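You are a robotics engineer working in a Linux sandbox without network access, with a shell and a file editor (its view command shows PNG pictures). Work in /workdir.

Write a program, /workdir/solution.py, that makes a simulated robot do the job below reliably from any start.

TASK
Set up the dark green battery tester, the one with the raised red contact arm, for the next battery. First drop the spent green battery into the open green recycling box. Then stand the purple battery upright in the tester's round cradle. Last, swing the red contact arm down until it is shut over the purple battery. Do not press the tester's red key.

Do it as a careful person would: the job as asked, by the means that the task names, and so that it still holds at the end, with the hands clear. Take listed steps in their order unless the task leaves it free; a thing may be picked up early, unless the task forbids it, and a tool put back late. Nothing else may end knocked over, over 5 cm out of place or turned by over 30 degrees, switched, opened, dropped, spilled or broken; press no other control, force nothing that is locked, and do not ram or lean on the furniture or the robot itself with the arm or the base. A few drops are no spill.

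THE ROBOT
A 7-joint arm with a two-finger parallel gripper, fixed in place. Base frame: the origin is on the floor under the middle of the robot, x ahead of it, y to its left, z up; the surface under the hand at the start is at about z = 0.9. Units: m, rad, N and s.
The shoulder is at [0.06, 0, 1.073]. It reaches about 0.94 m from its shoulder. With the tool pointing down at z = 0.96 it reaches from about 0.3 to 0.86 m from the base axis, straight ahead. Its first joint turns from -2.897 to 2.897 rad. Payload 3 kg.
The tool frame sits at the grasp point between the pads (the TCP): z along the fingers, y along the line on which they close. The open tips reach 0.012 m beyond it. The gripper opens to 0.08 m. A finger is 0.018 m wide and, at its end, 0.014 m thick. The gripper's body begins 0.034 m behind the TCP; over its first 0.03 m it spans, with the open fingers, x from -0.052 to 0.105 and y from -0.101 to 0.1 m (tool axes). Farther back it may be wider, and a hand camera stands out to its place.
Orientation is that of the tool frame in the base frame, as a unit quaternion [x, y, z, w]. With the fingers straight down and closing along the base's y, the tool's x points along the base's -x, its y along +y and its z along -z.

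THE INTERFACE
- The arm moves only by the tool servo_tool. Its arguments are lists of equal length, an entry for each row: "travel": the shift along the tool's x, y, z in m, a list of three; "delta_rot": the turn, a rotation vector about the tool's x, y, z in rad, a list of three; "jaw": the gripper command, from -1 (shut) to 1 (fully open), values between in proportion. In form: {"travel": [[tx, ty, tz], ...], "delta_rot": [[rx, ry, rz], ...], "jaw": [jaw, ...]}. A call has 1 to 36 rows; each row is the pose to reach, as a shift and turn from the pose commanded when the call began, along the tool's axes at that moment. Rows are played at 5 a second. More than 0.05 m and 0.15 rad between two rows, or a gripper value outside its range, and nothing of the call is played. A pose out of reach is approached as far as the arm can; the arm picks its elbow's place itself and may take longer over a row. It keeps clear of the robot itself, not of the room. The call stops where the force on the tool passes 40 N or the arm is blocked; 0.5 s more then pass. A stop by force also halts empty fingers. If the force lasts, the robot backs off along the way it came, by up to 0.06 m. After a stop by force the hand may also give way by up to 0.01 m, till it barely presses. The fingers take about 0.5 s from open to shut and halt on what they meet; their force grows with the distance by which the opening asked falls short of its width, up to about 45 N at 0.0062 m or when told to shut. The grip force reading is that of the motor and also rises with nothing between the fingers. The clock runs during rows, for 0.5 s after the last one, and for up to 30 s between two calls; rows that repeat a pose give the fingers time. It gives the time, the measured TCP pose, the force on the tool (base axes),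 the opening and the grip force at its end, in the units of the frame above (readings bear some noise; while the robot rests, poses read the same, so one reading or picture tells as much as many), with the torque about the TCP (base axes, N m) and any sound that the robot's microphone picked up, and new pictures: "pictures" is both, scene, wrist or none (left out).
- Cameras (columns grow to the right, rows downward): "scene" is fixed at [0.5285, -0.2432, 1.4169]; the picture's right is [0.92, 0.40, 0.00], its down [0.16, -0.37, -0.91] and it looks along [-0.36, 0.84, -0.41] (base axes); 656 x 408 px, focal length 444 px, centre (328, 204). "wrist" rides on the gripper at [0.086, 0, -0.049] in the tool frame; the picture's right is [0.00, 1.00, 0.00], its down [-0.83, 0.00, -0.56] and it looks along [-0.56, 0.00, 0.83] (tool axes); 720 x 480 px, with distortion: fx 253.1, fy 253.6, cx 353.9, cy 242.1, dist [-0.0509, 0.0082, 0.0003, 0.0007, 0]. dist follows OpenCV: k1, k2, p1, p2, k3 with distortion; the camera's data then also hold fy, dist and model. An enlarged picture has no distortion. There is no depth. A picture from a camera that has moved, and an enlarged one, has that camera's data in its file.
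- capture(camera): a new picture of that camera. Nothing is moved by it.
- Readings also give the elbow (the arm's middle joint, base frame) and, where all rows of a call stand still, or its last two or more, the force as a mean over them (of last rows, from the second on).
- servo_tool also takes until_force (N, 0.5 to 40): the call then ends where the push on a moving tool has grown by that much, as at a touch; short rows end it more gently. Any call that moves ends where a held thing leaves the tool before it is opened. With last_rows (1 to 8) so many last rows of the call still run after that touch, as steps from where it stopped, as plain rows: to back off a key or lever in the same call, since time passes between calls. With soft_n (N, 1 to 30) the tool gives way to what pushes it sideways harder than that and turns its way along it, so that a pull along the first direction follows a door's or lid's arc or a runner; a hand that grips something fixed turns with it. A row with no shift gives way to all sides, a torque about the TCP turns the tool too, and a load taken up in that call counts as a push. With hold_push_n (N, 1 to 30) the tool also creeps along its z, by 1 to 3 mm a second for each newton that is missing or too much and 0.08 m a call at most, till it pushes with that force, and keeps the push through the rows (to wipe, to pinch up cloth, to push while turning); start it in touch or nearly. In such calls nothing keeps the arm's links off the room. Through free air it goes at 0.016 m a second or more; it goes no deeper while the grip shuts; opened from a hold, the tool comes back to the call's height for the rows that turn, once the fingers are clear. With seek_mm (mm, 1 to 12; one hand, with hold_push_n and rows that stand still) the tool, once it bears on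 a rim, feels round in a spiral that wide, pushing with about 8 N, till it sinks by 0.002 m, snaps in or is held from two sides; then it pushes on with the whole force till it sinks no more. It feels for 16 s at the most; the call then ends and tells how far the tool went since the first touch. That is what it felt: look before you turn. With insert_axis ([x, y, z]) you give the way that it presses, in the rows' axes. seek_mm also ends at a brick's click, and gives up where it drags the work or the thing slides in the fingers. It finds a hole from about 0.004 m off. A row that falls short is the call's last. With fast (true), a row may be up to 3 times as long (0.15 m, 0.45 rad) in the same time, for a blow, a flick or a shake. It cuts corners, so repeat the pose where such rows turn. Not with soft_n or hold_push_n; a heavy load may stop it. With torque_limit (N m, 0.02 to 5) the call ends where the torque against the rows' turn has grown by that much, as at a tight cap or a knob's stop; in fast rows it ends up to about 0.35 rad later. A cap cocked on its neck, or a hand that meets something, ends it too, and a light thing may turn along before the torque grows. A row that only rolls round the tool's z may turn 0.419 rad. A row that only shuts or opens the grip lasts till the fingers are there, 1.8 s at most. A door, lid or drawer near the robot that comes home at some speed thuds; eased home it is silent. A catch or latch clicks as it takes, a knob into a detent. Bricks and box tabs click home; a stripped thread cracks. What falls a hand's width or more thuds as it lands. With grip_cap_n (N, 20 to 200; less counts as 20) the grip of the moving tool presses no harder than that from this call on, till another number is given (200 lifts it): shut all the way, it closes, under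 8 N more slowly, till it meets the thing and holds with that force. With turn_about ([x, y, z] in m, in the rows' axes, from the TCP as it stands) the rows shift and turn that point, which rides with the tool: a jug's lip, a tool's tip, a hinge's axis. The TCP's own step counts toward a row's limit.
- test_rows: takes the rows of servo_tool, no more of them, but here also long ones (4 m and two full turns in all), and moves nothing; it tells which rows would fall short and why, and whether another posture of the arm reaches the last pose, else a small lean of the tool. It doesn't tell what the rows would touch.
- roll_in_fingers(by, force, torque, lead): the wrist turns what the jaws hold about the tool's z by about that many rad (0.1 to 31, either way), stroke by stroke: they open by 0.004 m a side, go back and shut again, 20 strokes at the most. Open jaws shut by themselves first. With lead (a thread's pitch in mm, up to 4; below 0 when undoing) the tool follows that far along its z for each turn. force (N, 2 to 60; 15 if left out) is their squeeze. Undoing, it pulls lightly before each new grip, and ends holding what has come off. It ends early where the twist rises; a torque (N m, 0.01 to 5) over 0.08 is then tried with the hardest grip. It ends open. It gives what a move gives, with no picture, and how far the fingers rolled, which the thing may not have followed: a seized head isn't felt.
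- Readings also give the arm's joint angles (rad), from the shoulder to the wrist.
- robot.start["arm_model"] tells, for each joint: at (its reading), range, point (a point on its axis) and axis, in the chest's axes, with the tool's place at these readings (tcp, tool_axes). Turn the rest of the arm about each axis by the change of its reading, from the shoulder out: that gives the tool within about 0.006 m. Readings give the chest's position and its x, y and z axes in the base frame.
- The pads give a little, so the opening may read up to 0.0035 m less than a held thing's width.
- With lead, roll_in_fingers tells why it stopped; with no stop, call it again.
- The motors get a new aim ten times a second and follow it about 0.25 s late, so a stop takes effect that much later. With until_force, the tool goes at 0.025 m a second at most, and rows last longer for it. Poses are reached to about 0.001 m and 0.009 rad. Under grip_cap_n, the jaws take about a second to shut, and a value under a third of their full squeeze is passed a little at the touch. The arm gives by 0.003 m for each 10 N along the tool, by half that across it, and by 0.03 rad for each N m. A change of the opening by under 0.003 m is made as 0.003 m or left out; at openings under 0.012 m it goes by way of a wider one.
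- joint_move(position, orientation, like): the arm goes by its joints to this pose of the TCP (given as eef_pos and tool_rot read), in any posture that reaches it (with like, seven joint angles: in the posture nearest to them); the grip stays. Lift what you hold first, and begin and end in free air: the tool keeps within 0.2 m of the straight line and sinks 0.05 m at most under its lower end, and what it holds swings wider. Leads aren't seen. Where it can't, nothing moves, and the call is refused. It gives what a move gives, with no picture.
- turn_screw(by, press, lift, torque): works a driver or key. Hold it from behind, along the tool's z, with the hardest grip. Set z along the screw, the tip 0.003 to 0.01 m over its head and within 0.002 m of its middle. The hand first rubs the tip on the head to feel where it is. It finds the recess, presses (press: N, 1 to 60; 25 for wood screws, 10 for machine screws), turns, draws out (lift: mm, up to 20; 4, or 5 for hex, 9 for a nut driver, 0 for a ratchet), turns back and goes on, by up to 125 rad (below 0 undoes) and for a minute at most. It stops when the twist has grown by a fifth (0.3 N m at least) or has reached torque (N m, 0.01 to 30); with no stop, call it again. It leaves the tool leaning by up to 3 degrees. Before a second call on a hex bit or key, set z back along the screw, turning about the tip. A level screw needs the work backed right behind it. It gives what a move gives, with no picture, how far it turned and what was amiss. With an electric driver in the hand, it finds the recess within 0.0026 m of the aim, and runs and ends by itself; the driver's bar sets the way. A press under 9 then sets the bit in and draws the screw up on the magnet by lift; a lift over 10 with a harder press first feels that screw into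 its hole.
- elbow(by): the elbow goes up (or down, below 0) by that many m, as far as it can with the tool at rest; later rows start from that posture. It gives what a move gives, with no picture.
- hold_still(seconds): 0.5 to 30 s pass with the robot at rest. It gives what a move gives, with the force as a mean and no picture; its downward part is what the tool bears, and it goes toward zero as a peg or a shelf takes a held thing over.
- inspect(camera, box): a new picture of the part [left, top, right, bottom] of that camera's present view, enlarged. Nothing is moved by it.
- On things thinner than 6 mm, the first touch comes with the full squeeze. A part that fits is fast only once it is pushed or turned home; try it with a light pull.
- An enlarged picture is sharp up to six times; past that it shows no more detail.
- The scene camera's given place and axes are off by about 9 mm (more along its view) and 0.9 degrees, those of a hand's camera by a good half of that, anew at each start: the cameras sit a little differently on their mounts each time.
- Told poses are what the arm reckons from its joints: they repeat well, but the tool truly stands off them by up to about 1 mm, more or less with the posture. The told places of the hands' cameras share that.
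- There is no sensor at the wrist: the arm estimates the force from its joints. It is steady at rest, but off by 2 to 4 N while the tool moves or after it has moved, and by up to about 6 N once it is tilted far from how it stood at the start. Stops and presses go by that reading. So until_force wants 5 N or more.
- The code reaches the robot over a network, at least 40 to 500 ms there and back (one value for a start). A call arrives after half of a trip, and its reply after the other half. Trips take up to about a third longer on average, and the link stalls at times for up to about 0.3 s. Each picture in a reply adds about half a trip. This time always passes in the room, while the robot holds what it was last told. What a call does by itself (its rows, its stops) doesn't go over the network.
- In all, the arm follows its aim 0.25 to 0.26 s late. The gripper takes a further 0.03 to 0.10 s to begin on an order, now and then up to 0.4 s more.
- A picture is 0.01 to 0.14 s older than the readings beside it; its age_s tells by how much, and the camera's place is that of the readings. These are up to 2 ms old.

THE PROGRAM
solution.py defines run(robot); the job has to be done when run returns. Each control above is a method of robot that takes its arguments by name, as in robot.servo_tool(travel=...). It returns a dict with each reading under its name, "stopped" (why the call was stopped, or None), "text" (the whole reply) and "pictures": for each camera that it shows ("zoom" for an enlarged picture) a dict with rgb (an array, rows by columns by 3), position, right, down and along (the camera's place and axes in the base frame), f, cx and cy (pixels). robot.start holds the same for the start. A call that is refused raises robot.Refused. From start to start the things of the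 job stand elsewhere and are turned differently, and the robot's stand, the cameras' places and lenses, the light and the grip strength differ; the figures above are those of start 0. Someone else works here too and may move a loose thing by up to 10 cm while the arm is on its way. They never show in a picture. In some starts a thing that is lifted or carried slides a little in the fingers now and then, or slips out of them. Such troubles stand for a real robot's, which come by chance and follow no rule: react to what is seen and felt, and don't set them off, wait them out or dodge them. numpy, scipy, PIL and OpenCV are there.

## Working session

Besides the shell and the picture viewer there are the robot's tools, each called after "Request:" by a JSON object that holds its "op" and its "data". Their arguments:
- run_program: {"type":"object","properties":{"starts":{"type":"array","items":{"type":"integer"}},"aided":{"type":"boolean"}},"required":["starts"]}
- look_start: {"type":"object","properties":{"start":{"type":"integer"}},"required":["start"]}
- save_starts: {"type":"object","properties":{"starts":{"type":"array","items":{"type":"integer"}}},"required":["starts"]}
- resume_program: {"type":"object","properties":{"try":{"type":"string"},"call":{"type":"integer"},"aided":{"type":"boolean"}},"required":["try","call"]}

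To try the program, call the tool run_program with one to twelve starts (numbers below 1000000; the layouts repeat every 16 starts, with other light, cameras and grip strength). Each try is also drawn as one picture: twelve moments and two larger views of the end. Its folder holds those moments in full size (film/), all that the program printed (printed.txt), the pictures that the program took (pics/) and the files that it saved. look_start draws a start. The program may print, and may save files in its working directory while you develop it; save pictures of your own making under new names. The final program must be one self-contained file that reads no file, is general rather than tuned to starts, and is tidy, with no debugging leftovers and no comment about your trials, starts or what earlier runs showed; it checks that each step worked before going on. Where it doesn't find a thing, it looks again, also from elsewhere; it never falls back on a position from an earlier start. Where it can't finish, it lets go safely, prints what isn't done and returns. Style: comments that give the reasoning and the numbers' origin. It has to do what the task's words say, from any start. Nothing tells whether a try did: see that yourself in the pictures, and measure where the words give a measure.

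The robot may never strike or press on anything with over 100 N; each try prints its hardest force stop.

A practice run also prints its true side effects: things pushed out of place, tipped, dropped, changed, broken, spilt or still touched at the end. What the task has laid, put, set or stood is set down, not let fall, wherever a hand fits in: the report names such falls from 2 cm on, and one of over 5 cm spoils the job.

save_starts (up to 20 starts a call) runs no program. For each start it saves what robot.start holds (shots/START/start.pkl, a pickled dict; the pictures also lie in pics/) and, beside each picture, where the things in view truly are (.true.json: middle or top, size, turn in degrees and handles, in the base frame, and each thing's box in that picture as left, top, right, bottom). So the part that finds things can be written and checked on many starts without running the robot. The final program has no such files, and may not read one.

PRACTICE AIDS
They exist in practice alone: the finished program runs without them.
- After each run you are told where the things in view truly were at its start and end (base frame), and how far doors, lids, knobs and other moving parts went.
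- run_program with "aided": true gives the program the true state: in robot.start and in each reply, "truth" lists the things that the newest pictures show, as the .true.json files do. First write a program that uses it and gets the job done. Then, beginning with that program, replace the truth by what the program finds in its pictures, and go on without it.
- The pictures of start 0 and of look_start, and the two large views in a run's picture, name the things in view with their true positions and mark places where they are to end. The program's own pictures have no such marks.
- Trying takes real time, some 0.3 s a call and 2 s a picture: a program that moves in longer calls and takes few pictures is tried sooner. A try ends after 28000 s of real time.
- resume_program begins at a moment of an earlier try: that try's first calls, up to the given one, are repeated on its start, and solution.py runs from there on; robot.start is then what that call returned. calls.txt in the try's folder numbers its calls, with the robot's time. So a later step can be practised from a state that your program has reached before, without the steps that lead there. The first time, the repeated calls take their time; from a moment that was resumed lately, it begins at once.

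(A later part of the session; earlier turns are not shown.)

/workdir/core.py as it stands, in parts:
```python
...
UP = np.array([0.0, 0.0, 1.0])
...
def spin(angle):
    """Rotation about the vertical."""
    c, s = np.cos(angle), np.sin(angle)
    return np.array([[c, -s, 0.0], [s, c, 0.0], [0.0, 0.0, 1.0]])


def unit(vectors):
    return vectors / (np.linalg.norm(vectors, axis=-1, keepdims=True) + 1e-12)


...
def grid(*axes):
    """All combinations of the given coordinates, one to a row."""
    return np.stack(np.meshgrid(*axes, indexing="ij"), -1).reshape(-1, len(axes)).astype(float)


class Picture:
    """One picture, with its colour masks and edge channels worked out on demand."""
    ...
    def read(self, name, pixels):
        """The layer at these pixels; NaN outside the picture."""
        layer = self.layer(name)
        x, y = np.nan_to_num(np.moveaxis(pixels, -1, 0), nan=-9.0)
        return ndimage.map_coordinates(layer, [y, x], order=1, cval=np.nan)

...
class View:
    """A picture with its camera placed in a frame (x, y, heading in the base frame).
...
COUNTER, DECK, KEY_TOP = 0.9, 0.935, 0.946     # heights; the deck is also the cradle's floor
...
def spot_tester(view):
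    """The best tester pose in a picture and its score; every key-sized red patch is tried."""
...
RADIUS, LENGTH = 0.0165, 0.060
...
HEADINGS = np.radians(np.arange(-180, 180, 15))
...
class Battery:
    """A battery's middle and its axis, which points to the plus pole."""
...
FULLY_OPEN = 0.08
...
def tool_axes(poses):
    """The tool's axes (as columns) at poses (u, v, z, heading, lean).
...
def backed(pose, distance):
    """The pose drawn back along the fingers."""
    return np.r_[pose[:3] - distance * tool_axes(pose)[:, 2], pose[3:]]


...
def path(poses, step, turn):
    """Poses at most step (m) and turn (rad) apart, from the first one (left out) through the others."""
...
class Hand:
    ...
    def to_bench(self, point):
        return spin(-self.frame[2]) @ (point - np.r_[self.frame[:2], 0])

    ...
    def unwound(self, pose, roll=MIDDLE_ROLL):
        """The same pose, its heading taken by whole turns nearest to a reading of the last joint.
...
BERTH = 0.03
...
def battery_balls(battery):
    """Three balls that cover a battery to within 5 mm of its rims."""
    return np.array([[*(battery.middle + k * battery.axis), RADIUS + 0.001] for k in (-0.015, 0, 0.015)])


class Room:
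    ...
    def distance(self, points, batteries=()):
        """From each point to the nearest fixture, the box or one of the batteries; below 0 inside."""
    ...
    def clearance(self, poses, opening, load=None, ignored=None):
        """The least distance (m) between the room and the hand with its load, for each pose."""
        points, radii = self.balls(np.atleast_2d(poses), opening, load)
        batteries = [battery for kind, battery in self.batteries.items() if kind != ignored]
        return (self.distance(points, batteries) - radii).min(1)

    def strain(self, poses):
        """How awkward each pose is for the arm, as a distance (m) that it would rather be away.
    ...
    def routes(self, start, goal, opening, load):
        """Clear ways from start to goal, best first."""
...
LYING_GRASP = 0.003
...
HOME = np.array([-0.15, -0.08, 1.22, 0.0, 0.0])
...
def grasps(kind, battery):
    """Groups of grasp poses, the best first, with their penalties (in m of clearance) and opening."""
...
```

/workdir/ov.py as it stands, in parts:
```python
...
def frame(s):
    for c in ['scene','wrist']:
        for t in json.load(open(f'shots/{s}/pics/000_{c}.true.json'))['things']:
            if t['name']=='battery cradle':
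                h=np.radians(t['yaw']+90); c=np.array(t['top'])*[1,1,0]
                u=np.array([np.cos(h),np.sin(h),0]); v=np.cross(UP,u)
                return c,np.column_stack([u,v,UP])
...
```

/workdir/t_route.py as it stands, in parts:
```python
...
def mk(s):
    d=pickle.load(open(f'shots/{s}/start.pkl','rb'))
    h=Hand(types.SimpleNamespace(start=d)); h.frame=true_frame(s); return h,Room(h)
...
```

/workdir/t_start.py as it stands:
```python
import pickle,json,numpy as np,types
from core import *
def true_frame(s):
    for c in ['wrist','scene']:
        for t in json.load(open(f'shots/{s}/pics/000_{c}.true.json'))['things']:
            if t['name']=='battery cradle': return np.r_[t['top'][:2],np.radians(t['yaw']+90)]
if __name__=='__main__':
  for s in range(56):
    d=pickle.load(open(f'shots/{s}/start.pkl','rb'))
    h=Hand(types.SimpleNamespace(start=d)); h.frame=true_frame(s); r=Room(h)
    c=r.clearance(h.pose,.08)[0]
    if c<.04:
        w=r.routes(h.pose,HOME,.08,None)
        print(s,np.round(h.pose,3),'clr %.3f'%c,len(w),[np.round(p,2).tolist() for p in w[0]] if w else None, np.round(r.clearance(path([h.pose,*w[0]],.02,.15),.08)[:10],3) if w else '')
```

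View /workdir/runs/049_start42/film.png

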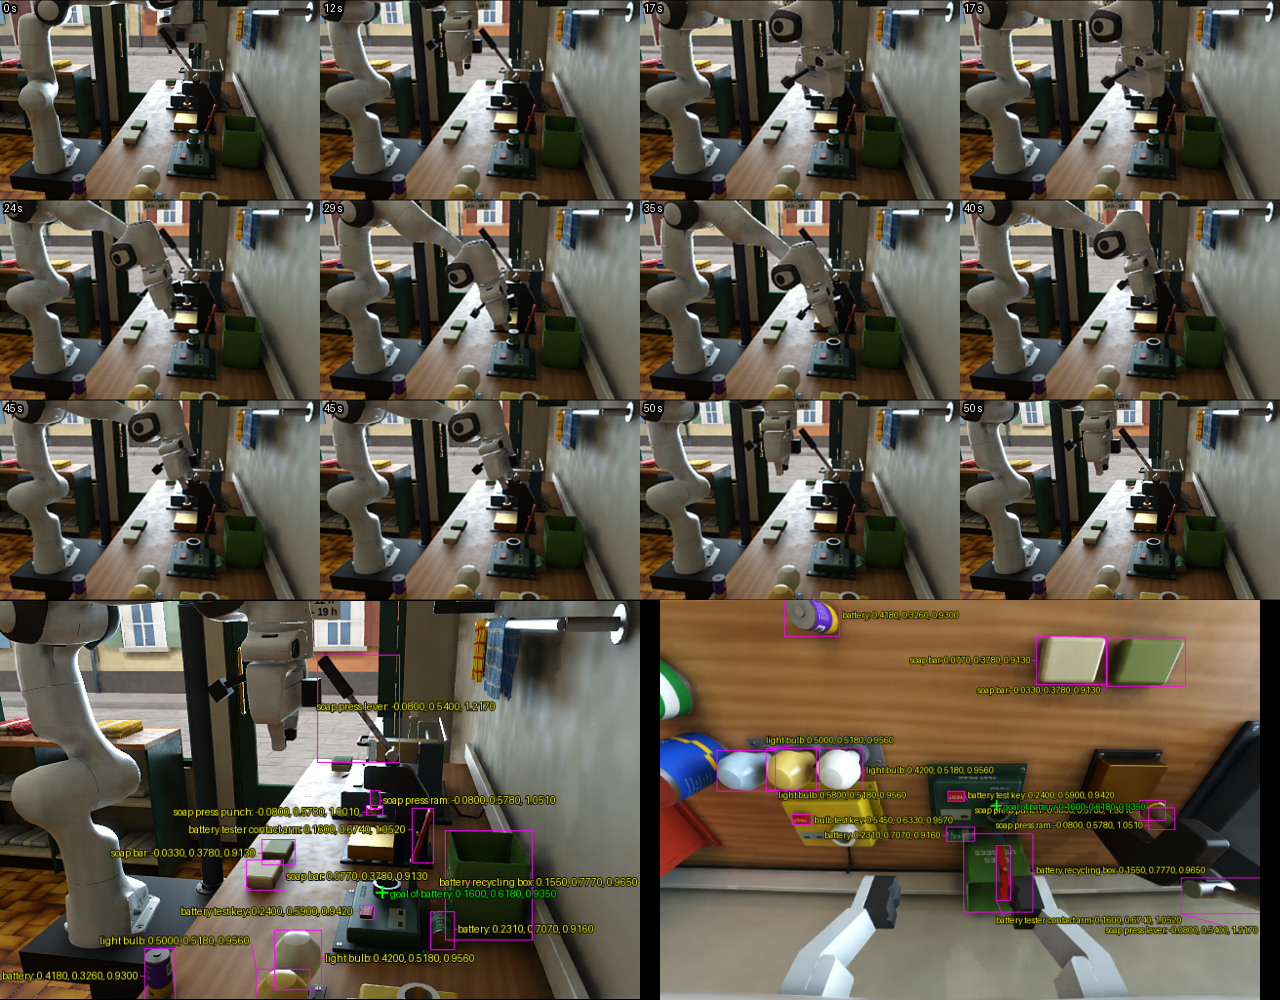

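```bash
cd /workdir && cut -c1-260 runs/049_start42/log.txt | sed -n '/>pick green/,/>pick green B(\[0.088/p' | head -70; grep -n "" runs/049_start42/calls.txt | sed -n 28,40p | cut -c1-400
```

```text
  >pick green B([0 0 0.965] ax [0 0 1])
    >grip green B([0 0 0.965] ax [0 0 1])
      >plan_grasp green B([0 0 0.965] ax [0 0 1])
      =plan_grasp ([0 0 0.975 -0 0.4], 0.054) (0.5s)
      #24 servo r1 t 28.2 [-0.0215 -0.0004 1.025 0.0013 0.3984] F [-2.2 -0 0] w 0.054 g 0 q [1.3 0.1 0.1 2.2 0.1 0.4 -0.3]  
      >travel [-0.0214 0 1.026 -0 0.4]
        #26 servo r1 t 29.1 [-0.0215 -0.0004 1.025 0.0013 0.3984] F [-2.2 0.1 0] w 0.054 g 0.1 q [1.3 0.1 0.1 2.2 0.1 0.4 -0.3]  
      =travel True (0.0s)
      >sight green
        #27 PIC 7 wrist ery[-0.0002 0.0006 0.965] t0; box[0.1518 0.004 0.965] t0; ery[-0.2916 -0.2581 0.93] t0; cr[-0.0002 0.0006]; arm 105.0
        =seated_score 0.8266 (0.0s)
      =sight B([0 0 0.965] ax [0 0 1]) (0.0s)
      #28 servo r6 t 32 [0.0005 -0.0001 0.9748 -0.0004 0.3973] F [-3.1 1.6 0.7] w 0.054 g 0 q [1.3 0.2 0.1 2.2 0.1 0.3 -0.3]  
      #29 servo r1 t 33 [0.0004 0 0.9748 -0.0007 0.3959] F [-3.1 1.8 0.4] w 0.0331 g 38.6 q [1.3 0.2 0.1 2.2 0.1 0.3 -0.3]  
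    =grip True (0.6s)
    #30 servo r5 t 34.6 [-0.0006 0.0003 1.02 0.0013 0.3984] F [-1.3 -0 -1.6] w 0.0331 g 38.9 q [1.3 0.1 0.1 2.2 0.1 0.4 -0.2]  
  =pick True (0.6s)
  >drop_into_box
    >hover_over_box
      >travel [0.1601 0.0011 1.104 -0.2618 0.25]
        #33 servo r15 t 38.7 [-0.0092 0.0165 1.083 -0.2284 0.3031] F [-0.2 0.8 -0.9] w 0 g 28.5 q [1.3 0.1 0.1 2.1 -0.1 0.7 0.1] STOP stopped in row 4: the held thing left the tool; the commanded pose is  
      =travel False (2.7s)
    =hover_over_box False (2.8s)
  =drop_into_box False (2.8s)
  >let_go
    #34 servo r2 t 39.7 [-0.0096 0.0167 1.103 -0.2252 0.3029] F [-1.1 -0.5 -0.4] w 0 g 28.3 q [1.3 0 0.1 2 -0 0.8 0.1]  
    >release
      #35 servo r1 t 40.7 [-0.0095 0.0166 1.103 -0.2252 0.3029] F [-0.9 -0.5 -0.4] w 0.0535 g 0.1 q [1.3 0 0.1 2 -0 0.8 0.1]  
      #36 servo r4 t 42.1 [-0.0261 0.0199 1.155 -0.2255 0.3016] F [-0.5 -0.1 -0.8] w 0.0535 g 0.2 q [1.3 -0.1 0.1 2 -0 0.9 0.1]  
  >find green
    >sight green
      #37 PIC 8 wrist ery[0.089 -0.0701 0.916] t90; box[0.1587 0.0061 0.965] t0; ery[-0.2916 -0.2581 0.93] t0; cr[-0.0002 0.0006]; arm 105.0
      =spot_box ([0.165 0.0047 1.593], 0.8639) (0.1s)
      =seated_score 0 (0.0s)
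      =spot_battery (B([0.088 -0.0704 0.9165] ax [0.031 -1 0]), 0.5916) (0.1s)
    =sight B([0.088 -0.0704 0.9165] ax [0.031 -1 0]) (0.2s)
  =find B([0.088 -0.0704 0.9165] ax [0.031 -1 0]) (0.2s)
  >pick green B([0.088 -0.0704 0.9165] ax [0.031 -1 0])
  >pick green B([0.0881 -0.0704 0.9165] ax [0.03 -1 0])
    >grip green B([0.0881 -0.0704 0.9165] ax [0.03 -1 0])
      >plan_grasp green B([0.0881 -0.0704 0.9165] ax [0.03 -1 0])
      =plan_grasp (None, None) (0.5s)
    =grip False (0.5s)
  =pick False (0.5s)
  >let_go
  >find green
    >sight green
      #39 PIC 10 wrist ery[0.089 -0.0701 0.916] t90; box[0.1587 0.0061 0.965] t0; ery[-0.2916 -0.2581 0.93] t0; cr[-0.0002 0.0006]; arm 105.0
      =spot_box ([0.1632 0.0056 1.616], 0.8554) (0.1s)
      =seated_score 0 (0.0s)
      =spot_battery (B([0.0881 -0.07 0.9165] ax [0.045 -0.999 0]), 0.5868) (0.1s)
    =sight B([0.0881 -0.07 0.9165] ax [0.045 -0.999 0]) (0.3s)
  =find B([0.0881 -0.07 0.9165] ax [0.045 -0.999 0]) (0.3s)
  >pick green B([0.0881 -0.07 0.9165] ax [0.045 -0.999 0])
  >pick green B([0.088 -0.0707 0.9165] ax [0.007 -1 0])
    >grip green B([0.088 -0.0707 0.9165] ax [0.007 -1 0])
      >plan_grasp green B([0.088 -0.0707 0.9165] ax [0.007 -1 0])
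      =plan_grasp (None, None) (0.4s)
    =grip False (0.4s)
  =pick False (0.4s)
  >let_go
  >find green
    >sight green
      #41 PIC 12 wrist ery[0.089 -0.0701 0.916] t90; box[0.1587 0.0061 0.965] t0; ery[-0.2916 -0.2581 0.93] t0; cr[-0.0002 0.0006]; arm 105.0
      =spot_box ([0.1643 0.0052 1.608], 0.854) (0.2s)
      =seated_score 0 (0.0s)
      =spot_battery (B([0.0875 -0.0703 0.9165] ax [0.024 -1 0]), 0.5811) (0.1s)
    =sight B([0.0875 -0.0703 0.9165] ax [0.024 -1 0]) (0.3s)
  =find B([0.0875 -0.0703 0.9165] ax [0.024 -1 0]) (0.3s)
  >pick green B([0.0875 -0.0703 0.9165] ax [0.024 -1 0])
28:28 32.0 s servo_tool
29:29 33.0 s servo_tool
30:30 34.6 s servo_tool
31:31 34.7 s test_rows
32:32 37.5 s test_rows
33:33 38.7 s servo_tool
34:34 39.7 s servo_tool
35:35 40.7 s servo_tool
36:36 42.1 s servo_tool
37:37 42.1 s capture
38:38 43.0 s capture
39:39 44.0 s capture
40:40 44.8 s capture
```

```bash
cd /workdir && cat pics.py; python3 pics.py 2 640 049_start42:7,8,9,13
```

```text
import sys,pickle,cv2,numpy as np
# pics.py cols width run:idx,idx ...
cols,w=int(sys.argv[1]),int(sys.argv[2]); ims=[]
for a in sys.argv[3:]:
    run,idx=a.split(':'); L=pickle.load(open(f'runs/{run}/log.pkl','rb'))
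    for k in idx.split(','):
        e=L[int(k)]; im=cv2.resize(e['pic']['rgb'][...,::-1],(w,w*2//3),interpolation=cv2.INTER_AREA)
        cv2.putText(im,f"{run[4:]}:{k}",(3,14),0,.45,(0,255,255)); ims.append(im)
while len(ims)%cols: ims.append(ims[0]*0)
cv2.imwrite('v/a.png',np.vstack([np.hstack(ims[k:k+cols]) for k in range(0,len(ims),cols)]))
```

View /workdir/v/a.png

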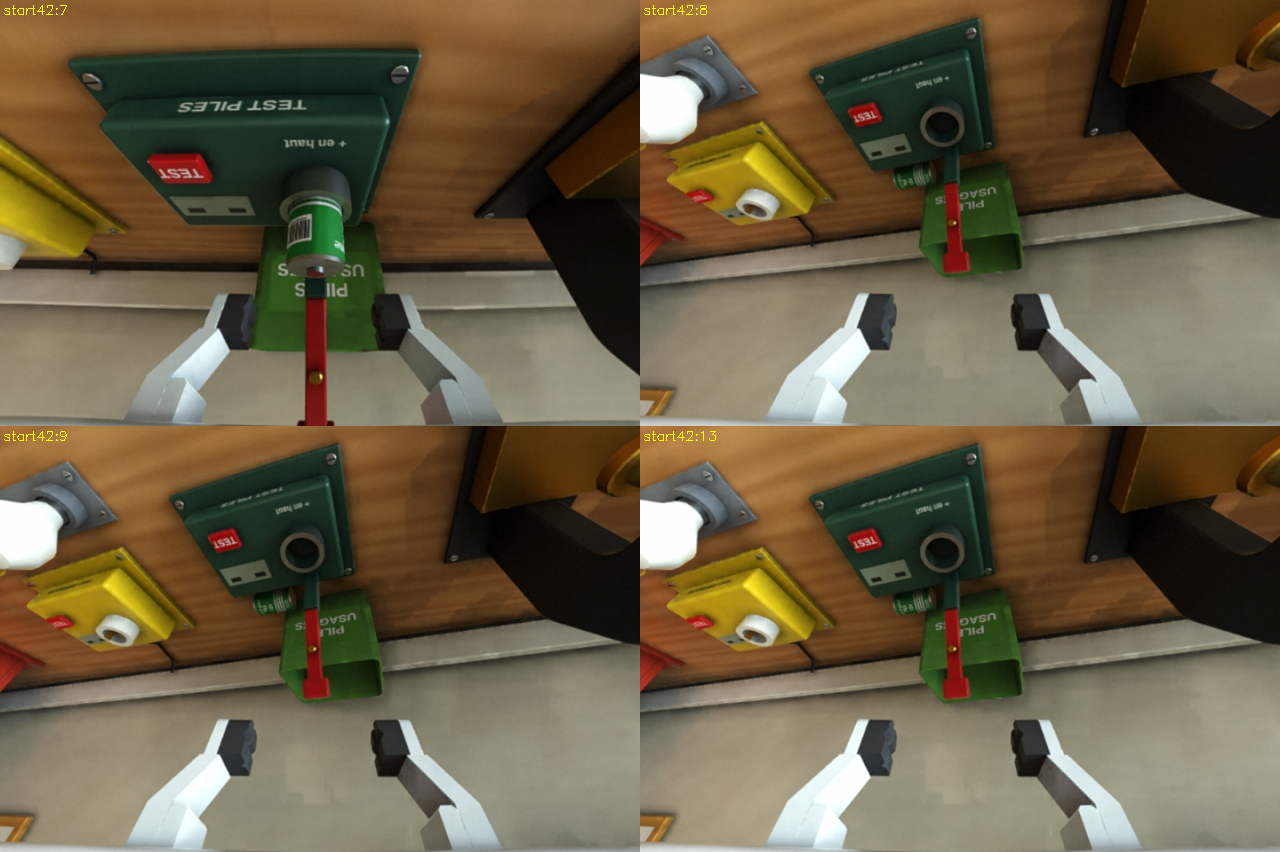

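```bash
cd /workdir && ls runs | sed 's/_start.*//' | sort | uniq -c | tr '\n' ' '; echo; ls runs/*/log.txt | wc -l; cat inject.py; cat summ.py; ls *.py
```

```text
      1 002       1 003       3 004       1 007       3 008       1 009       6 010       1 011       1 012       8 013       1 014       6 016       1 017       4 018       6 019       1 020       8 021      12 022      10 023       1 024       8 026       1 027       1 028       1 029       8 030       8 031       1 033       1 034       1 035       5 047      12 048      12 049 
122

# ---- injected drops along the real carry paths (development only)
import os as _os
_rng = np.random.default_rng(int.from_bytes(_os.urandom(4), 'little'))
_budget = dict(green=GREEN_DROPS, purple=PURPLE_DROPS)
_move = Hand.move
def _move2(h, *poses, step=STEP, **options):
    j = _J[0]
    if j.held is not None and h.opening == 0 and _budget[j.kind] > 0 and not options and step == STEP:
        rows = path([h.pose, *poses], step, TURN)
        far = np.linalg.norm(rows[-1, :2] - h.pose[:2]) > .08
        risky = np.flatnonzero((rows[:, 0] > -.08) & (rows[:, 2] > .99)) if j.kind == 'green' or np.linalg.norm(rows[-1, :2]) < .03 else []
        if far and len(risky):
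            _budget[j.kind] -= 1
            k = _rng.choice(risky); rows = rows[:k + 2][:36]; r = h.rows(rows)
            r['jaw'] = [-1.0] * len(rows); n = min(3, len(rows)); r['jaw'][-n:] = [2 * (h.state['width'] + .005) / FULLY_OPEN - 1] * n
            _log('INJECT', j.kind, rows[-1])
            h.play(r); h.set_jaws(0.0)
            return False
    return _move(h, *poses, step=step, **options)
Hand.move = _move2
import sys,re,glob
for run in sorted(glob.glob(f'runs/{sys.argv[1]}_start*'),key=lambda r:int(r.split('start')[1])):
    L=open(run+'/log.txt').read().split('\n'); ev=[]
    for l in L:
        s=l.strip()
        if 'STOP' in s and not 'changed by as much' in s: ev.append('STOP@'+re.search(r'#\d+',s)[0]+re.search(r'\[.*?\]',s)[0]+s.split('STOP')[1][16:50])
        elif s.startswith('>pick'): ev.append(s[1:].replace(' ax [0 0 1]',''))
        elif s.startswith(('>put_down','>let_go','>swing')): ev.append(s[1:].split()[0])
        elif s.startswith(('=travel False','=pick False','=seat ','=drop_into_box','=gauge_held False','=plan_grasp None')): ev.append(' '.join(s[1:].split()[:2]))
        elif s.startswith(('=box_contents','=arm_angle','=purple_in')): ev.append(s[1:].rsplit('(',1)[0])
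        elif s.startswith('INJECT'): ev.append('INJ')
        elif 'KEY' in s: ev.append('KEY')
        elif 'Error' in s: ev.append(s)
    print(run[5:],'|',' > '.join(ev),'|',open(run+'/printed.txt').read().strip()[-110:].split('\n')[-1])
aided1.py
core.py
crops.py
devtail.py
fk.py
inject.py
inject_old.py
inject_tight.py
lay.py
lib0.py
mont.py
ov.py
ovb.py
ovl.py
pics.py
post.py
probe_find.py
rect.py
sheet.py
solution.py
st.py
summ.py
t_band.py
t_bat.py
t_bend.py
t_box.py
t_box2.py
t_box3.py
t_box4.py
t_cal.py
t_fa.py
t_first.py
t_fp.py
t_g2.py
t_g3.py
t_g3x.py
t_g4.py
t_g5.py
t_gauge.py
t_green.py
t_hook.py
t_hook2.py
t_hsv.py
t_lab.py
t_map.py
t_ov.py
t_route.py
t_s.py
t_s2.py
t_s3.py
t_s4.py
t_seated.py
t_spot.py
t_start.py
t_things.py
tab.py
```

```bash
cd /workdir && cat > t_drops.py <<'E'
import re,glob,os
for run in sorted(glob.glob('runs/0*_start*')):
    if not os.path.exists(run+'/log.txt'): continue
    L=[l.strip() for l in open(run+'/log.txt')]
    end=open(run+'/printed.txt').read().strip().split('\n')
    kind=None; pend=None; out=[]
    for l in L:
        if l.startswith('>pick'):
            kind=l.split()[1]
            if pend: out.append(pend+' -> '+l[6:]); pend=None
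        if l.startswith('INJECT'): pend='INJ '+kind
        elif 'held thing left' in l and not pend: pend='NAT %s %s'%(kind,re.search(r'\[.*?\]',l)[0])
    if pend: out.append(pend+' -> none')
    g=[o for o in out if 'green' in o.split('->')[0]]
    if g: print(run[5:], ' | '.join(g)[:330], '||', end[0][:60])
E
python3 t_drops.py; cat t_map.py | head -50; cat t_route.py | head -40
```

```text
013_start9 NAT green [0.0002 0.0006 1.02 0.0011 0.4008] -> green B([0 0 0.965] ax [0 0 1]) || Stopped: the purple battery could not be seated.
016_start4 NAT green [0 0.0005 1.02 -0.0009 0.4009] -> green B([0 0 0.965] ax [0 0 1]) | NAT green [0.0287 -0.0387 1.13 0.0043 0.4007] -> green B([0.1071 -0.0777 0.9165] ax [-0.174 -0.985 0]) || Stopped: the green battery could not be brought to the box.
018_start11 INJ green -> green B([-0.1378 0.0908 0.9165] ax [0.288 0.958 0]) | INJ green -> green B([-0.1296 0.0671 0.9165] ax [0.933 0.359 0]) || Stopped: the purple battery could not be seated.
018_start14 INJ green -> green B([-0.2222 0.0066 0.9165] ax [0.686 0.728 0]) | INJ green -> green B([-0.2104 -0.014 0.9165] ax [0.411 0.912 0]) || Stopped: the purple battery could not be seated.
018_start15 INJ green -> green B([-0.0473 -0.2362 0.9165] ax [0.973 0.23 0]) || Stopped: the green battery could not be brought to the box.
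018_start154 INJ green -> green B([-0.1576 -0.0417 0.9165] ax [0.777 0.63 0]) | INJ green -> green B([-0.1204 -0.0341 0.9165] ax [0.805 -0.593 0]) || Stopped: the purple battery could not be seated.
019_start7 NAT green [-0.0003 0.0005 1.02 0.0004 0.4001] -> green B([0 0 0.965] ax [0 0 1]) || Done.
022_start2020 NAT green [-0.0095 -0.0217 1.086 -0.1874 0.3871] -> green B([-0.1659 -0.1471 0.9165] ax [0.966 0.259 0]) || Done.
023_start3008 INJ green -> green B([-0.0321 0.1095 0.9165] ax [-0.894 0.447 0]) || Stopped: the green battery could not be brought to the box.
023_start3009 INJ green -> purple B([-0.1839 -0.1302 0.93] ax [0 0 1]) || Done.
023_start3010 INJ green -> purple B([-0.2393 -0.2358 0.93] ax [0 0 1]) || Done.
023_start3011 INJ green -> purple B([-0.3065 -0.0325 0.93] ax [0 0 1]) || Done.
023_start3012 INJ green -> green B([-0.1814 -0.0243 0.9165] ax [1 0.011 0]) | NAT green [-0.1471 -0.0292 1.101 0.0154 0.0305] -> green B([-0.1791 -0.0262 0.9165] ax [1 0.007 0]) || Stopped: the purple battery could not be seated.
023_start3013 INJ green -> green B([0 0 0.965] ax [0 0 1]) || Done.
023_start3014 INJ green -> purple B([-0.1316 -0.1958 0.93] ax [0 0 1]) || Stopped: the purple battery could not be seated.
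023_start3015 INJ green -> green B([0 0 0.965] ax [0 0 1]) || Done.
023_start3016 INJ green -> green B([-0.0426 0.1527 0.9165] ax [-0.92 -0.393 0]) || Stopped: the green battery could not be brought to the box.
030_start3020 INJ green -> green B([-0.0932 -0.025 0.93] ax [0 0 1]) | INJ green -> green B([-0.0271 0.1069 0.9165] ax [0.156 0.988 0]) || Done.
030_start3021 INJ green -> green B([-0.0409 -0.1558 0.9165] ax [-0.461 0.888 0]) | INJ green -> green B([0.0436 0.1555 0.9165] ax [0.985 -0.171 0]) || Stopped: the purple battery can't be taken from where it is.
030_start3022 INJ green -> green B([-0.222 0.0451 0.93] ax [0 0 1]) | INJ green -> green B([-0.1631 -0.1121 0.9165] ax [-0.159 0.987 0]) || Done.
030_start3023 INJ green -> green B([-0.0002 -0.1595 0.9165] ax [0.985 0.171 0]) | INJ green -> green B([-0.0297 -0.1597 0.9165] ax [-0.141 -0.99 0]) || Done.
030_start3024 INJ green -> green B([-0.1452 -0.1479 0.9165] ax [-0.538 -0.843 0]) | INJ green -> green B([-0.0371 -0.1783 0.9165] ax [-0.971 -0.239 0]) || Done.
030_start3025 INJ green -> green B([-0.0124 -0.1957 0.9165] ax [0.942 0.335 0]) | INJ green -> green B([-0.1935 0.0449 0.9165] ax [-0.273 -0.962 0]) || Done.
030_start3026 INJ green -> green B([-0.0166 -0.1906 0.9165] ax [0.576 0.818 0]) | INJ green -> green B([-0.0239 -0.1697 0.9165] ax [-0.663 0.748 0]) | NAT green [-0.034 -0.1576 1.08 1.998 -0.0023] -> green B([-0.0547 -0.1645 0.9165] ax [-0.365 0.931 0]) || Done.
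030_start3027 INJ green -> green B([0.0018 -0.1934 0.9165] ax [0.953 -0.302 0]) | INJ green -> green B([-0.0979 0.0066 0.9165] ax [-0.945 -0.326 0]) || Done.
031_start3028 INJ green -> green B([0 0 0.965] ax [0 0 1]) || Done.
031_start3029 INJ green -> purple B([-0.2456 -0.32 0.93] ax [0 0 1]) || Stopped: the purple battery could not be seated.
031_start3030 INJ green -> green B([0.0799 -0.2177 0.9165] ax [-0.045 0.999 0]) || Stopped: the green battery can't be taken from where it is.
031_start3031 INJ green -> purple B([-0.2103 -0.1421 0.93] ax [0 0 1]) || Stopped: the purple battery is not to be seen.
031_start3032 INJ green -> green B([0.0975 0.109 0.9165] ax [0.112 0.994 0]) || Stopped: the green battery can't be taken from where it is.
031_start3033 INJ green -> green B([0.0769 -0.1237 0.9165] ax [-0.119 -0.993 0]) || Stopped: the green battery can't be taken from where it is.
031_start3035 INJ green -> purple B([-0.1389 -0.1177 0.93] ax [0 0 1]) || Done.
049_start42 NAT green [-0.0092 0.0165 1.083 -0.2284 0.3031] -> green B([0.088 -0.0704 0.9165] ax [0.031 -1 0]) || Stopped: the green battery can't be taken from where it is.
import sys,cv2
from t_route import *
from multiprocessing import Pool
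def extra(b):
    m=b.middle+LYING_GRASP*UP
    o=grid(HEADINGS,[0,.25,-.25,.5,-.5,.75,-.75,-1.,1.])
    yield [np.r_[m,t,l] for t,l in o],None,.08
    o=grid(HEADINGS,[0,.25,-.25,.5,-.5,.75,-.75,-1.,1.,-1.2])
    yield [np.r_[m+.008*UP,t,l] for t,l in o],None,.074
def one(a):
    u,v,hd=a
    lev=DECK if over_deck((u,v)) else COUNTER
    b=Battery([u,v,lev+RADIUS],[np.cos(hd),np.sin(hd),0])
    if (r.distance(battery_balls(b)[:,:3])).min()<.012: return -1
    for k,(P,_,op) in enumerate([*grasps('green',b),*extra(b)]):
        P=np.array(P); B=np.array([backed(p,.055) for p in P])
        g=np.minimum(r.clearance(P,op),r.clearance(B,op)); s=np.maximum(r.strain(P),r.strain(B))
        if np.any((g>.001)&(s<.14)): return k
    return 9
ims=[]
for s,box in ((4,[.145,-.165,1.57]),(0,[.146,.005,1.6]),(1,[.15,-.08,1.57])):
    h,r=mk(s); r.box=np.array(box)
    A=grid(np.arange(-.16,.21,.025),np.arange(-.26,.19,.025),np.radians([0,45,90,135]))
    R=Pool(2).map(one,A); print(np.bincount(np.array(R)+1))
    im=np.full((560,560,3),255,np.uint8); px=lambda u,v:(int(280-1100*(v+.04)),int(290-1200*u))
    for f in FIXTURES[2:]:
        if f[4]<1.1: cv2.rectangle(im,px(f[0],f[2]),px(f[1],f[3]),(150,150,150))
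    cv2.polylines(im,[np.array([px(*p[:2]) for p in placed(np.array([[-1,-1,0],[1,-1,0],[1,1,0],[-1,1,0]])*BOX_HALF,r.box)[0]])],True,(0,150,0))
    for (u,v,hd),k in zip(A,R):
        if k>=0: d=.01*np.array([np.cos(hd),np.sin(hd)]); cv2.line(im,px(*((u,v)-d)),px(*((u,v)+d)),{0:(0,170,0),1:(255,120,0),2:(0,200,230),3:(255,0,255),4:(0,0,0),9:(0,0,255)}[k],2)
    ims.append(im)
cv2.imwrite('v/a.png',np.hstack(ims))
import pickle,types,time
from core import *
from t_start import true_frame
def mk(s):
    d=pickle.load(open(f'shots/{s}/start.pkl','rb'))
    h=Hand(types.SimpleNamespace(start=d)); h.frame=true_frame(s); return h,Room(h)
def show(r,a,b,op,load):
    t=time.time(); w=r.routes(np.array(a),np.array(b),op,load); t=time.time()-t
    print('%.1fs'%t,len(w),'ends',np.round(r.clearance([a,b],op,load),3))
    if w:
        P=path([np.array(a),*w[0]],.02,.15); print(np.round(w[0],2).tolist()); print(np.round(1000*r.clearance(P,op,load)).astype(int).tolist())
if __name__=='__main__':
    h,r=mk(0); r.box=np.array([.146,.005,1.6])
    ax=tool_axes(np.array([0,0,0,0,.4])); load=Battery(-.03*UP@ax,UP@ax)
    show(r,[0,0,1.02,0,.4],[0.1478,0.0022,1.104,-0.2618,0.25],.033,load)
    h,r=mk(8); r.box=np.array([.1444,.0246,1.698])
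    show(r,[0.1708,0.0567,1.075,0.0028,0.2032],[-0.1999,-0.1821,0.9907,0,0.4],.062,None)
    h,r=mk(42); 
    start=h.pose; shifts = 0.06 * unit(grid([0, -1, 1], [0, -1, 1], [0], [0], [0]))
    gaps = [r.clearance(start + part * shifts, FULLY_OPEN) for part in (0.25, 0.5, 0.75, 1.0)]
    k=np.argmax(np.minimum(gaps, BERTH).sum(0)); print(shifts[k],np.round(np.array(gaps)[:,k],3))
    show(r,start+shifts[k],HOME,.08,None)
    h,r=mk(1); r.box=np.array([.155,-.155,1.57])
    show(r,[0,0,1.02,0,.4],[0.155,-.155,1.104,0,0.25],.033,load)
    show(r,HOME,SURVEY[1],.08,None)
```

```bash
cd /workdir && cat > t_pocket.py <<'E'
import sys,json,glob
from t_route import *
from multiprocessing import Pool
def truebox(s,h):
    for f in glob.glob(f'shots/{s}/pics/*.true.json')+glob.glob(f'shots/{s}/*.true.json'):
        T=json.load(open(f)); T=T if isinstance(T,list) else T.get('things',T)
        for t in T:
            if t['name']=='battery recycling box':
                return np.r_[h.to_bench(np.array(t.get('centre',t.get('middle'))))[:2], np.radians(t.get('turn',t.get('yaw',0)))-h.frame[2]]
def feas(r,b,kind='green'):
    for k,(P,_,op) in enumerate(grasps(kind,b)):
        P=np.array(P); B=np.array([backed(p,.055) for p in P])
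        g=np.minimum(r.clearance(P,op),r.clearance(B,op)); s=np.maximum(r.strain(P),r.strain(B))
        if np.any((g>.001)&(s<.14)): return k
    return -1
def fine(r,b,n=3000):
    rng=np.random.default_rng(1); best=-1
    side=np.cross(UP,b.axis)
    for op in (.04,.054):
        o=rng.uniform([-.026,0,-.5,-1.1,-(op-.037)/2],[.026,.006,.5,.8,(op-.037)/2],(n,5)); flip=rng.integers(0,2,n)*np.pi
        P=np.column_stack([b.middle+o[:,[0]]*b.axis+(LYING_GRASP+o[:,[1]])*UP+o[:,[4]]*side,b.heading+flip+o[:,2],o[:,3]])
        B=np.array([backed(p,.055) for p in P]); g=np.minimum(r.clearance(P,op),r.clearance(B,op)); s=np.maximum(r.strain(P),r.strain(B))
        best=max(best,np.where(s<.14,g,-1).max())
    return best
if __name__=='__main__':
    for s in range(16):
        h,r=mk(s); print(s, None if truebox(s,h) is None else np.round(truebox(s,h),3), np.round(h.shoulder,2))
E
python3 t_pocket.py; ls shots/0 shots/0/pics; python3 -c "
import json;T=json.load(open('/workdir/shots/0/pics/000_scene.true.json'));print(type(T), str(T)[:700])"
```

```text
0 [ 0.137  0.004 -1.606] [-0.53 -0.23  1.07]
1 [ 0.155 -0.155 -1.571] [-0.53 -0.23  1.07]
2 [ 0.156 -0.117 -1.571] [-0.53 -0.23  1.07]
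3 [ 0.155 -0.115 -1.571] [-0.58 -0.23  1.07]
4 [ 0.155 -0.163 -1.571] [-0.53 -0.23  1.07]
5 [ 0.146 -0.111  1.222] [-0.56 -0.14  1.07]
6 [ 0.146 -0.098 -3.037] [-0.53 -0.23  1.07]
7 [ 0.141 -0.168  1.047] [-0.53 -0.23  1.07]
8 [0.148 0.024 1.693] [-0.53 -0.23  1.07]
9 [ 0.147 -0.133 -3.334] [-0.53 -0.18  1.07]
10 [ 0.152  0.003 -1.606] [-0.62  0.1   1.07]
11 [ 0.156 -0.106 -1.431] [-0.53 -0.18  1.07]
12 [ 0.144 -0.164 -0.175] [-0.58 -0.23  1.07]
13 [ 0.146 -0.157 -0.192] [-0.53 -0.23  1.07]
14 [ 0.142 -0.078 -1.763] [-0.53 -0.28  1.07]
15 [ 0.155 -0.081 -1.571] [-0.53 -0.23  1.07]
shots/0:
pics
start.pkl

shots/0/pics:
000_scene.json
000_scene.png
000_scene.true.json
000_wrist.json
000_wrist.png
000_wrist.true.json
<class 'dict'> {'time_s': 0.0, 'things': [{'name': 'battery', 'centre': [0.267, 0.536, 0.965], 'size': [0.033, 0.033, 0.06], 'yaw': -135.0, 'tilt': 0, 'foot_top_z': [0.935, 0.995], 'box': [359, 226, 375, 250]}, {'name': 'battery recycling box', 'centre': [0.361, 0.636, 0.965], 'size': [0.13, 0.11, 0.13], 'yaw': -47.0, 'tilt': 0, 'foot_top_z': [0.9, 1.03], 'box': [389, 190, 462, 272]}, {'name': 'battery', 'centre': [0.307, 0.218, 0.93], 'size': [0.033, 0.033, 0.06], 'yaw': 119.0, 'tilt': 0, 'foot_top_z': [0.9, 0.96], 'box': [309, 338, 332, 383]}, {'name': 'battery cradle', 'top': [0.267, 0.536, 0.935], 'size': [0.037, 0.037], 'yaw': -45.0}, {'name': 'battery tester contact arm', 'centre': [0.307, 0.576, 1.0
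```

```bash
cd /workdir && cat > t_pocket2.py <<'E'
from t_pocket import *
def case(a):
    s,u,v,hd,box=a
    h,r=mk(s); box=truebox(s,h) if box is None else np.array(box); r.box=box
    b=Battery([u,v,COUNTER+RADIUS],[np.cos(hd),np.sin(hd),0])
    k=feas(r,b)
    if k>=0: return (k,)
    f=fine(r,b,1500); out=[]
    for dv in (-.2,-.12,-.045,.045,.12,.2):
        r.box=box+[0,dv,0]; out.append(feas(r,b))
    r.box=None
    return k,round(f*1000),out,feas(r,b),round(1000*fine(r,b,1500))
if __name__=='__main__':
    C=[(10,.089,-.070,-1.57,[.159,.006,1.6]),(4,.107,-.078,-1.74,None),(6,.08,-.218,1.6,None),(8,.0975,.109,1.46,None),(9,.077,-.124,-1.69,None)]
    for c,x in zip(C,Pool(2).map(case,C)): print(c,x)
    rng=np.random.default_rng(0); C=[]
    R={s:mk(s) for s in range(16)}
    for s in R: R[s][1].box=truebox(s,R[s][0])
    while len(C)<160:
        s=int(rng.integers(16)); u,v,hd=rng.uniform([.06,-.25,0],[.21,.17,np.pi])
        b=Battery([u,v,COUNTER+RADIUS],[np.cos(hd),np.sin(hd),0])
        if R[s][1].distance(battery_balls(b)[:,:3]+.001*UP).min()>.0125 and R[s][1].distance(b.middle+np.outer([-.028,.028],b.axis)).min()>.005: C.append((s,u,v,hd,None))
    X=Pool(2).map(case,C); bad=[(c,x) for c,x in zip(C,X) if x[0]<0]
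    print(len(C),'infeasible',len(bad),'fine ok',sum(x[1]>1 for c,x in bad),'small shift',sum(max(x[2][2:4])>=0 for c,x in bad),'any shift',sum(max(x[2])>=0 for c,x in bad),'no box',sum(x[3]>=0 for c,x in bad),'no box fine',sum(x[4]>1 or x[3]>=0 for c,x in bad))
    for c,x in bad[:45]: print(c[0],np.round(c[1:4],2),x)
E
time python3 t_pocket2.py
```

```text
(10, 0.089, -0.07, -1.57, [0.159, 0.006, 1.6]) (-1, -4, [-1, -1, -1, -1, -1, -1], -1, -2)
(4, 0.107, -0.078, -1.74, None) (-1, -7, [1, 1, -1, -1, -1, -1], 1, 9)
(6, 0.08, -0.218, 1.6, None) (-1, 0, [0, -1, -1, 0, 0, 0], 0, 14)
(8, 0.0975, 0.109, 1.46, None) (-1, -11, [0, 0, 0, -1, -1, -1], 0, 14)
(9, 0.077, -0.124, -1.69, None) (-1, -27, [0, 0, -1, -1, 0, 0], 0, 13)
160 infeasible 88 fine ok 14 small shift 16 any shift 30 no box 30 no box fine 50
13 [ 0.1  -0.23  0.05] (-1, -18, [1, -1, -1, -1, 0, 0], 0, 11)
10 [0.18 0.13 1.91] (-1, -28, [-1, -1, -1, -1, -1, -1], -1, -28)
6 [0.16 0.04 1.22] (-1, -7, [-1, -1, -1, -1, -1, -1], -1, -4)
10 [0.08 0.05 1.65] (-1, -17, [0, 0, -1, -1, -1, -1], 0, 10)
4 [ 0.11 -0.01  1.01] (-1, 0, [-1, -1, -1, -1, -1, -1], -1, 1)
9 [0.09 0.01 0.26] (-1, -1, [-1, -1, -1, -1, -1, -1], -1, 0)
9 [0.1  0.03 0.63] (-1, 3, [-1, -1, -1, -1, -1, -1], -1, 3)
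8 [ 0.2  -0.07  3.  ] (-1, -27, [-1, -1, -1, -1, 0, 0], 0, 5)
1 [0.17 0.05 2.93] (-1, -1, [-1, -1, -1, -1, -1, -1], -1, -1)
10 [0.06 0.11 3.08] (-1, -4, [1, 1, 1, -1, -1, 1], 1, 4)
15 [ 0.2  -0.19  3.06] (-1, -28, [-1, -1, -1, -1, 0, 0], 0, 14)
11 [ 0.2  -0.22  2.64] (-1, -29, [-1, -1, -1, -1, 0, 0], 0, 14)
8 [0.15 0.15 1.16] (-1, -8, [-1, -1, -1, -1, -1, -1], -1, 3)
8 [0.12 0.13 0.14] (-1, -16, [0, 0, 1, -1, -1, -1], 0, 12)
8 [0.17 0.15 0.4 ] (-1, -20, [0, 0, -1, -1, -1, -1], 0, 9)
6 [0.13 0.16 2.44] (-1, 3, [-1, -1, -1, -1, -1, -1], -1, 3)
9 [0.16 0.05 0.52] (-1, -4, [-1, -1, -1, -1, -1, -1], -1, -4)
7 [0.18 0.16 1.85] (-1, -21, [-1, -1, -1, -1, -1, -1], -1, -21)
9 [0.15 0.   3.02] (-1, -8, [-1, -1, -1, -1, -1, -1], -1, -2)
5 [ 0.12 -0.22  2.28] (-1, -7, [-1, -1, -1, 1, 0, 0], 0, 14)
3 [0.2  0.07 2.88] (-1, 2, [-1, -1, -1, -1, -1, -1], -1, 2)
15 [ 0.21 -0.17  3.03] (-1, -29, [-1, -1, -1, -1, 0, 0], 0, 13)
7 [ 0.18 -0.05  2.56] (-1, -16, [-1, -1, -1, -1, -1, -1], -1, -9)
15 [ 0.19 -0.21  2.23] (-1, -24, [-1, -1, -1, 1, 1, 1], 1, 3)
6 [0.18 0.16 2.65] (-1, 6, [-1, -1, -1, -1, -1, -1], -1, 6)
9 [ 0.18 -0.03  2.55] (-1, -11, [-1, -1, -1, -1, -1, -1], -1, -11)
2 [ 0.19 -0.01  1.52] (-1, -26, [-1, -1, -1, -1, -1, -1], -1, -19)
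14 [0.09 0.03 1.14] (-1, 9, [-1, -1, -1, -1, -1, -1], -1, 9)
5 [ 0.06 -0.18  2.78] (-1, 0, [0, -1, -1, 1, 0, 0], 0, 12)
10 [ 0.15 -0.08  3.12] (-1, -14, [-1, -1, -1, -1, 1, 1], 1, 1)
12 [ 0.08 -0.    2.19] (-1, -6, [-1, -1, -1, -1, -1, -1], -1, 4)
6 [ 0.17 -0.22  1.11] (-1, -1, [-1, -1, -1, 1, 1, 1], 1, 9)
13 [0.2  0.1  0.56] (-1, -3, [-1, -1, -1, -1, -1, -1], -1, -3)
11 [ 0.17 -0.21  1.34] (-1, -1, [-1, -1, -1, -1, 1, 1], 1, 0)
4 [0.2  0.05 3.08] (-1, -4, [-1, -1, -1, -1, -1, -1], -1, -4)
8 [0.21 0.1  2.44] (-1, -34, [-1, -1, -1, -1, -1, -1], -1, 1)
9 [0.19 0.02 1.12] (-1, -27, [-1, -1, -1, -1, -1, -1], -1, -10)
5 [0.08 0.01 1.3 ] (-1, 2, [-1, -1, -1, -1, -1, -1], -1, 2)
12 [0.15 0.04 1.84] (-1, 4, [-1, -1, -1, -1, -1, -1], -1, 4)
12 [ 0.14 -0.06  0.9 ] (-1, -13, [1, 1, -1, -1, -1, 1], 1, 13)
11 [0.09 0.04 2.19] (-1, 4, [-1, -1, -1, -1, -1, -1], -1, 4)
2 [0.21 0.03 1.67] (-1, -42, [-1, -1, -1, -1, -1, -1], -1, -42)
3 [ 0.09 -0.2   1.59] (-1, -5, [0, -1, -1, 1, 0, 0], 0, 14)
2 [ 0.09 -0.22  1.73] (-1, -1, [0, -1, -1, 0, 0, 0], 0, 14)
13 [ 0.11 -0.01  1.66] (-1, 1, [-1, -1, -1, -1, -1, -1], -1, 6)
real	6m35.239s
user	10m31.579s
sys	1m29.612s
```

```bash
cd /workdir && cat > t_drag.py <<'E'
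from t_pocket import *
import pickle
def drags(r,b,op=.02):
    o=grid(HEADINGS,[0,.25,-.25,.5,-.5,.75,-.75,-1.],[0,.012,-.012,.022,-.022])
    P=np.array([np.r_[b.middle+s*b.axis+.013*UP-.012*tool_axes(np.r_[0,0,0,h,l])[:,2]+.009*abs(np.sin(l))*UP,h,l] for h,l,s in o])
    B=np.array([backed(p,.055) for p in P])
    g=np.minimum(r.clearance(P,op),r.clearance(B,op)); s=np.maximum(r.strain(P),r.strain(B))
    ok=(g>.001)&(s<.14)
    res=[]
    for d in (-.09,-.06,-.03,.03,.06,.09):
        if not ok.any(): break
        e=Battery(b.middle+d*b.axis,b.axis)
        free=r.distance(np.linspace(b.middle,e.middle+np.sign(d)*.015*b.axis,5)).min()>.012
        g2=np.minimum(r.clearance(P[ok]+np.r_[d*b.axis,0,0],op),r.clearance(P[ok]+np.r_[d/2*b.axis,0,0],op))
        if free and (g2>.001).any() and feas(r,e)>=0: res.append(d)
    return int(ok.sum()),res
def case(a):
    s,u,v,hd,box=a
    h,r=mk(s); box=truebox(s,h) if box is None else np.array(box); r.box=box
    b=Battery([u,v,COUNTER+RADIUS],[np.cos(hd),np.sin(hd),0])
    k=feas(r,b)
    return (k,) if k>=0 else (k,*drags(r,b))
if __name__=='__main__':
    C=[(10,.089,-.070,-1.57,[.159,.006,1.6]),(4,.107,-.078,-1.74,None),(6,.08,-.218,1.6,None),(8,.0975,.109,1.46,None),(9,.077,-.124,-1.69,None)]
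    for c,x in zip(C,Pool(2).map(case,C)): print(c,x)
    rng=np.random.default_rng(0); C=[]
    R={s:mk(s) for s in range(16)}
    for s in R: R[s][1].box=truebox(s,R[s][0])
    while len(C)<100:
        s=int(rng.integers(16)); u,v,hd=rng.uniform([.06,-.25,0],[.21,.17,np.pi])
        b=Battery([u,v,COUNTER+RADIUS],[np.cos(hd),np.sin(hd),0])
        if R[s][1].distance(battery_balls(b)[:,:3]+.001*UP).min()>.0125 and R[s][1].distance(b.middle+np.outer([-.028,.028],b.axis)).min()>.005: C.append((s,u,v,hd,None))
    X=Pool(2).map(case,C); bad=[(c,x) for c,x in zip(C,X) if x[0]<0]
    print(len(C),'infeasible',len(bad),'touchable',sum(x[1]>0 for c,x in bad),'drag ok',sum(len(x[2])>0 for c,x in bad))
E
export OMP_NUM_THREADS=1 OPENBLAS_NUM_THREADS=1; time python3 t_drag.py
```

```text
(10, 0.089, -0.07, -1.57, [0.159, 0.006, 1.6]) (-1, 28, [0.06, 0.09])
(4, 0.107, -0.078, -1.74, None) (-1, 0, [])
(6, 0.08, -0.218, 1.6, None) (-1, 19, [])
(8, 0.0975, 0.109, 1.46, None) (-1, 0, [])
(9, 0.077, -0.124, -1.69, None) (-1, 0, [])
100 infeasible 61 touchable 26 drag ok 10
real	0m50.708s
user	1m23.828s
sys	0m11.252s
```

```bash
cd /workdir && cat > t_1226.py <<'E'
import core
from t_route import *
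for s in (1226,42,842,394,954):
  h,r=mk(s); true=h.frame.copy()
  d=h.robot.start
  wrist, scene = (spot_tester(View(Picture(d['pictures'][c]))) for c in ("wrist", "scene"))
  h.frame = (scene if scene[1] > max(wrist[1] + 0.1 * (wrist[1] > 0.7), 0.7) else wrist)[0]
  start=h.pose; shifts = 0.06 * unit(grid([0, -1, 1], [0, -1, 1], [0], [0], [0]))
  gaps = [r.clearance(start + part * shifts, FULLY_OPEN) for part in (0.25, 0.5, 0.75, 1.0)]
  st=start+shifts[np.argmax(np.minimum(gaps, BERTH).sum(0))]
  print(s,np.round(start,3),np.round(st,3),np.round(h.frame-true,3))
  for L in ((0.97, 1.02, 1.07, 1.10, 1.13, 1.20, 1.35, 1.37),(0.97, 1.02, 1.07, 1.10, 1.13, 1.20, 1.325, 1.35, 1.37)):
    core.LEVELS=L
    W=r.routes(st,h.unwound(HOME),.08,None)
    out=[]
    for w in W[:12]:
        P=path([st,*w],.02,.15); g=r.clearance(P,.08).min()
        fr=h.frame; B=np.c_[P[:,:3]@spin(fr[2]).T+np.r_[fr[:2],0]]; T=np.c_[(B-np.r_[true[:2],0])@spin(true[2]),P[:,3]+fr[2]-true[2],P[:,4]]
        out.append('%.3f/%d/%d'%(P[:,2].max(),g*1000,1000*r.clearance(T,.08).min()))
    print('  ',out)
E
export OMP_NUM_THREADS=1; python3 t_1226.py
```

```text
1226 [-0.051  0.283  1.221 -1.626 -0.   ] [-0.051  0.343  1.221 -1.626 -0.   ] [-0.02  -0.01   0.057]
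   ['1.220/28/16', '1.221/11/5', '1.350/19/13', '1.350/19/17', '1.350/19/13', '1.350/19/14', '1.350/18/13', '1.350/19/24', '1.350/19/24']
   ['1.220/28/16', '1.221/11/5', '1.325/16/-2', '1.325/6/-10', '1.325/6/-9', '1.325/33/42', '1.325/33/44', '1.350/19/13', '1.350/19/17', '1.350/19/13', '1.350/19/14', '1.350/18/13']
42 [-0.076  0.278  1.221 -1.564 -0.   ] [-0.076  0.338  1.221 -1.564  0.   ] [-0.004  0.003 -0.006]
   ['1.221/26/25', '1.221/13/6', '1.350/20/19', '1.350/16/18', '1.350/14/15', '1.350/15/17', '1.350/13/15', '1.350/22/20', '1.350/22/20', '1.370/10/5', '1.370/8/4', '1.370/10/5']
   ['1.221/26/25', '1.221/13/6', '1.350/20/19', '1.350/16/18', '1.325/25/29', '1.325/25/29', '1.350/14/15', '1.350/15/17', '1.350/13/15', '1.350/22/20', '1.350/22/20', '1.370/10/5']
842 [-0.151  0.315  1.298  4.734 -0.   ] [-0.151  0.375  1.298  4.734  0.   ] [-0.01  -0.003 -0.022]
   ['1.288/29/24', '1.298/10/4', '1.298/13/1', '1.298/10/-1', '1.298/8/8', '1.350/14/15', '1.350/16/15', '1.370/33/34', '1.350/62/57', '1.370/35/34', '1.350/17/15', '1.350/14/13']
   ['1.288/29/24', '1.298/10/4', '1.298/13/1', '1.298/10/-1', '1.298/8/8', '1.325/39/37', '1.350/14/15', '1.325/19/18', '1.350/16/15', '1.325/41/47', '1.370/33/34', '1.350/62/57']
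394 [-0.076  0.272  1.28  -1.567 -0.   ] [-0.076  0.332  1.28  -1.567 -0.   ] [-0.016  0.001 -0.006]
   ['1.280/18/7', '1.280/7/4', '1.280/10/8', '1.350/14/14', '1.350/20/20', '1.350/15/16', '1.350/16/17', '1.350/13/14', '1.350/22/21', '1.350/22/21', '1.370/9/7', '1.370/8/5']
   ['1.280/18/7', '1.280/7/4', '1.280/10/8', '1.350/14/14', '1.350/20/20', '1.350/15/16', '1.350/16/17', '1.325/33/34', '1.325/33/45', '1.350/13/14', '1.350/22/21', '1.350/22/21']
954 [-0.156  0.144  1.268 -1.566 -0.01 ] [-0.156  0.084  1.268 -1.566 -0.01 ] [-0.023  0.022 -0.027]
   ['1.264/45/21', '1.268/35/11', '1.268/35/11', '1.268/35/11', '1.268/35/11', '1.268/35/11', '1.268/35/11', '1.268/35/11', '1.268/35/11', '1.268/35/11', '1.268/35/11', '1.268/35/11']
   ['1.264/45/21', '1.268/35/11', '1.268/35/11', '1.268/35/11', '1.268/35/11', '1.268/35/11', '1.268/35/11', '1.268/35/11', '1.268/35/11', '1.268/35/11', '1.268/35/11', '1.268/35/11']
```

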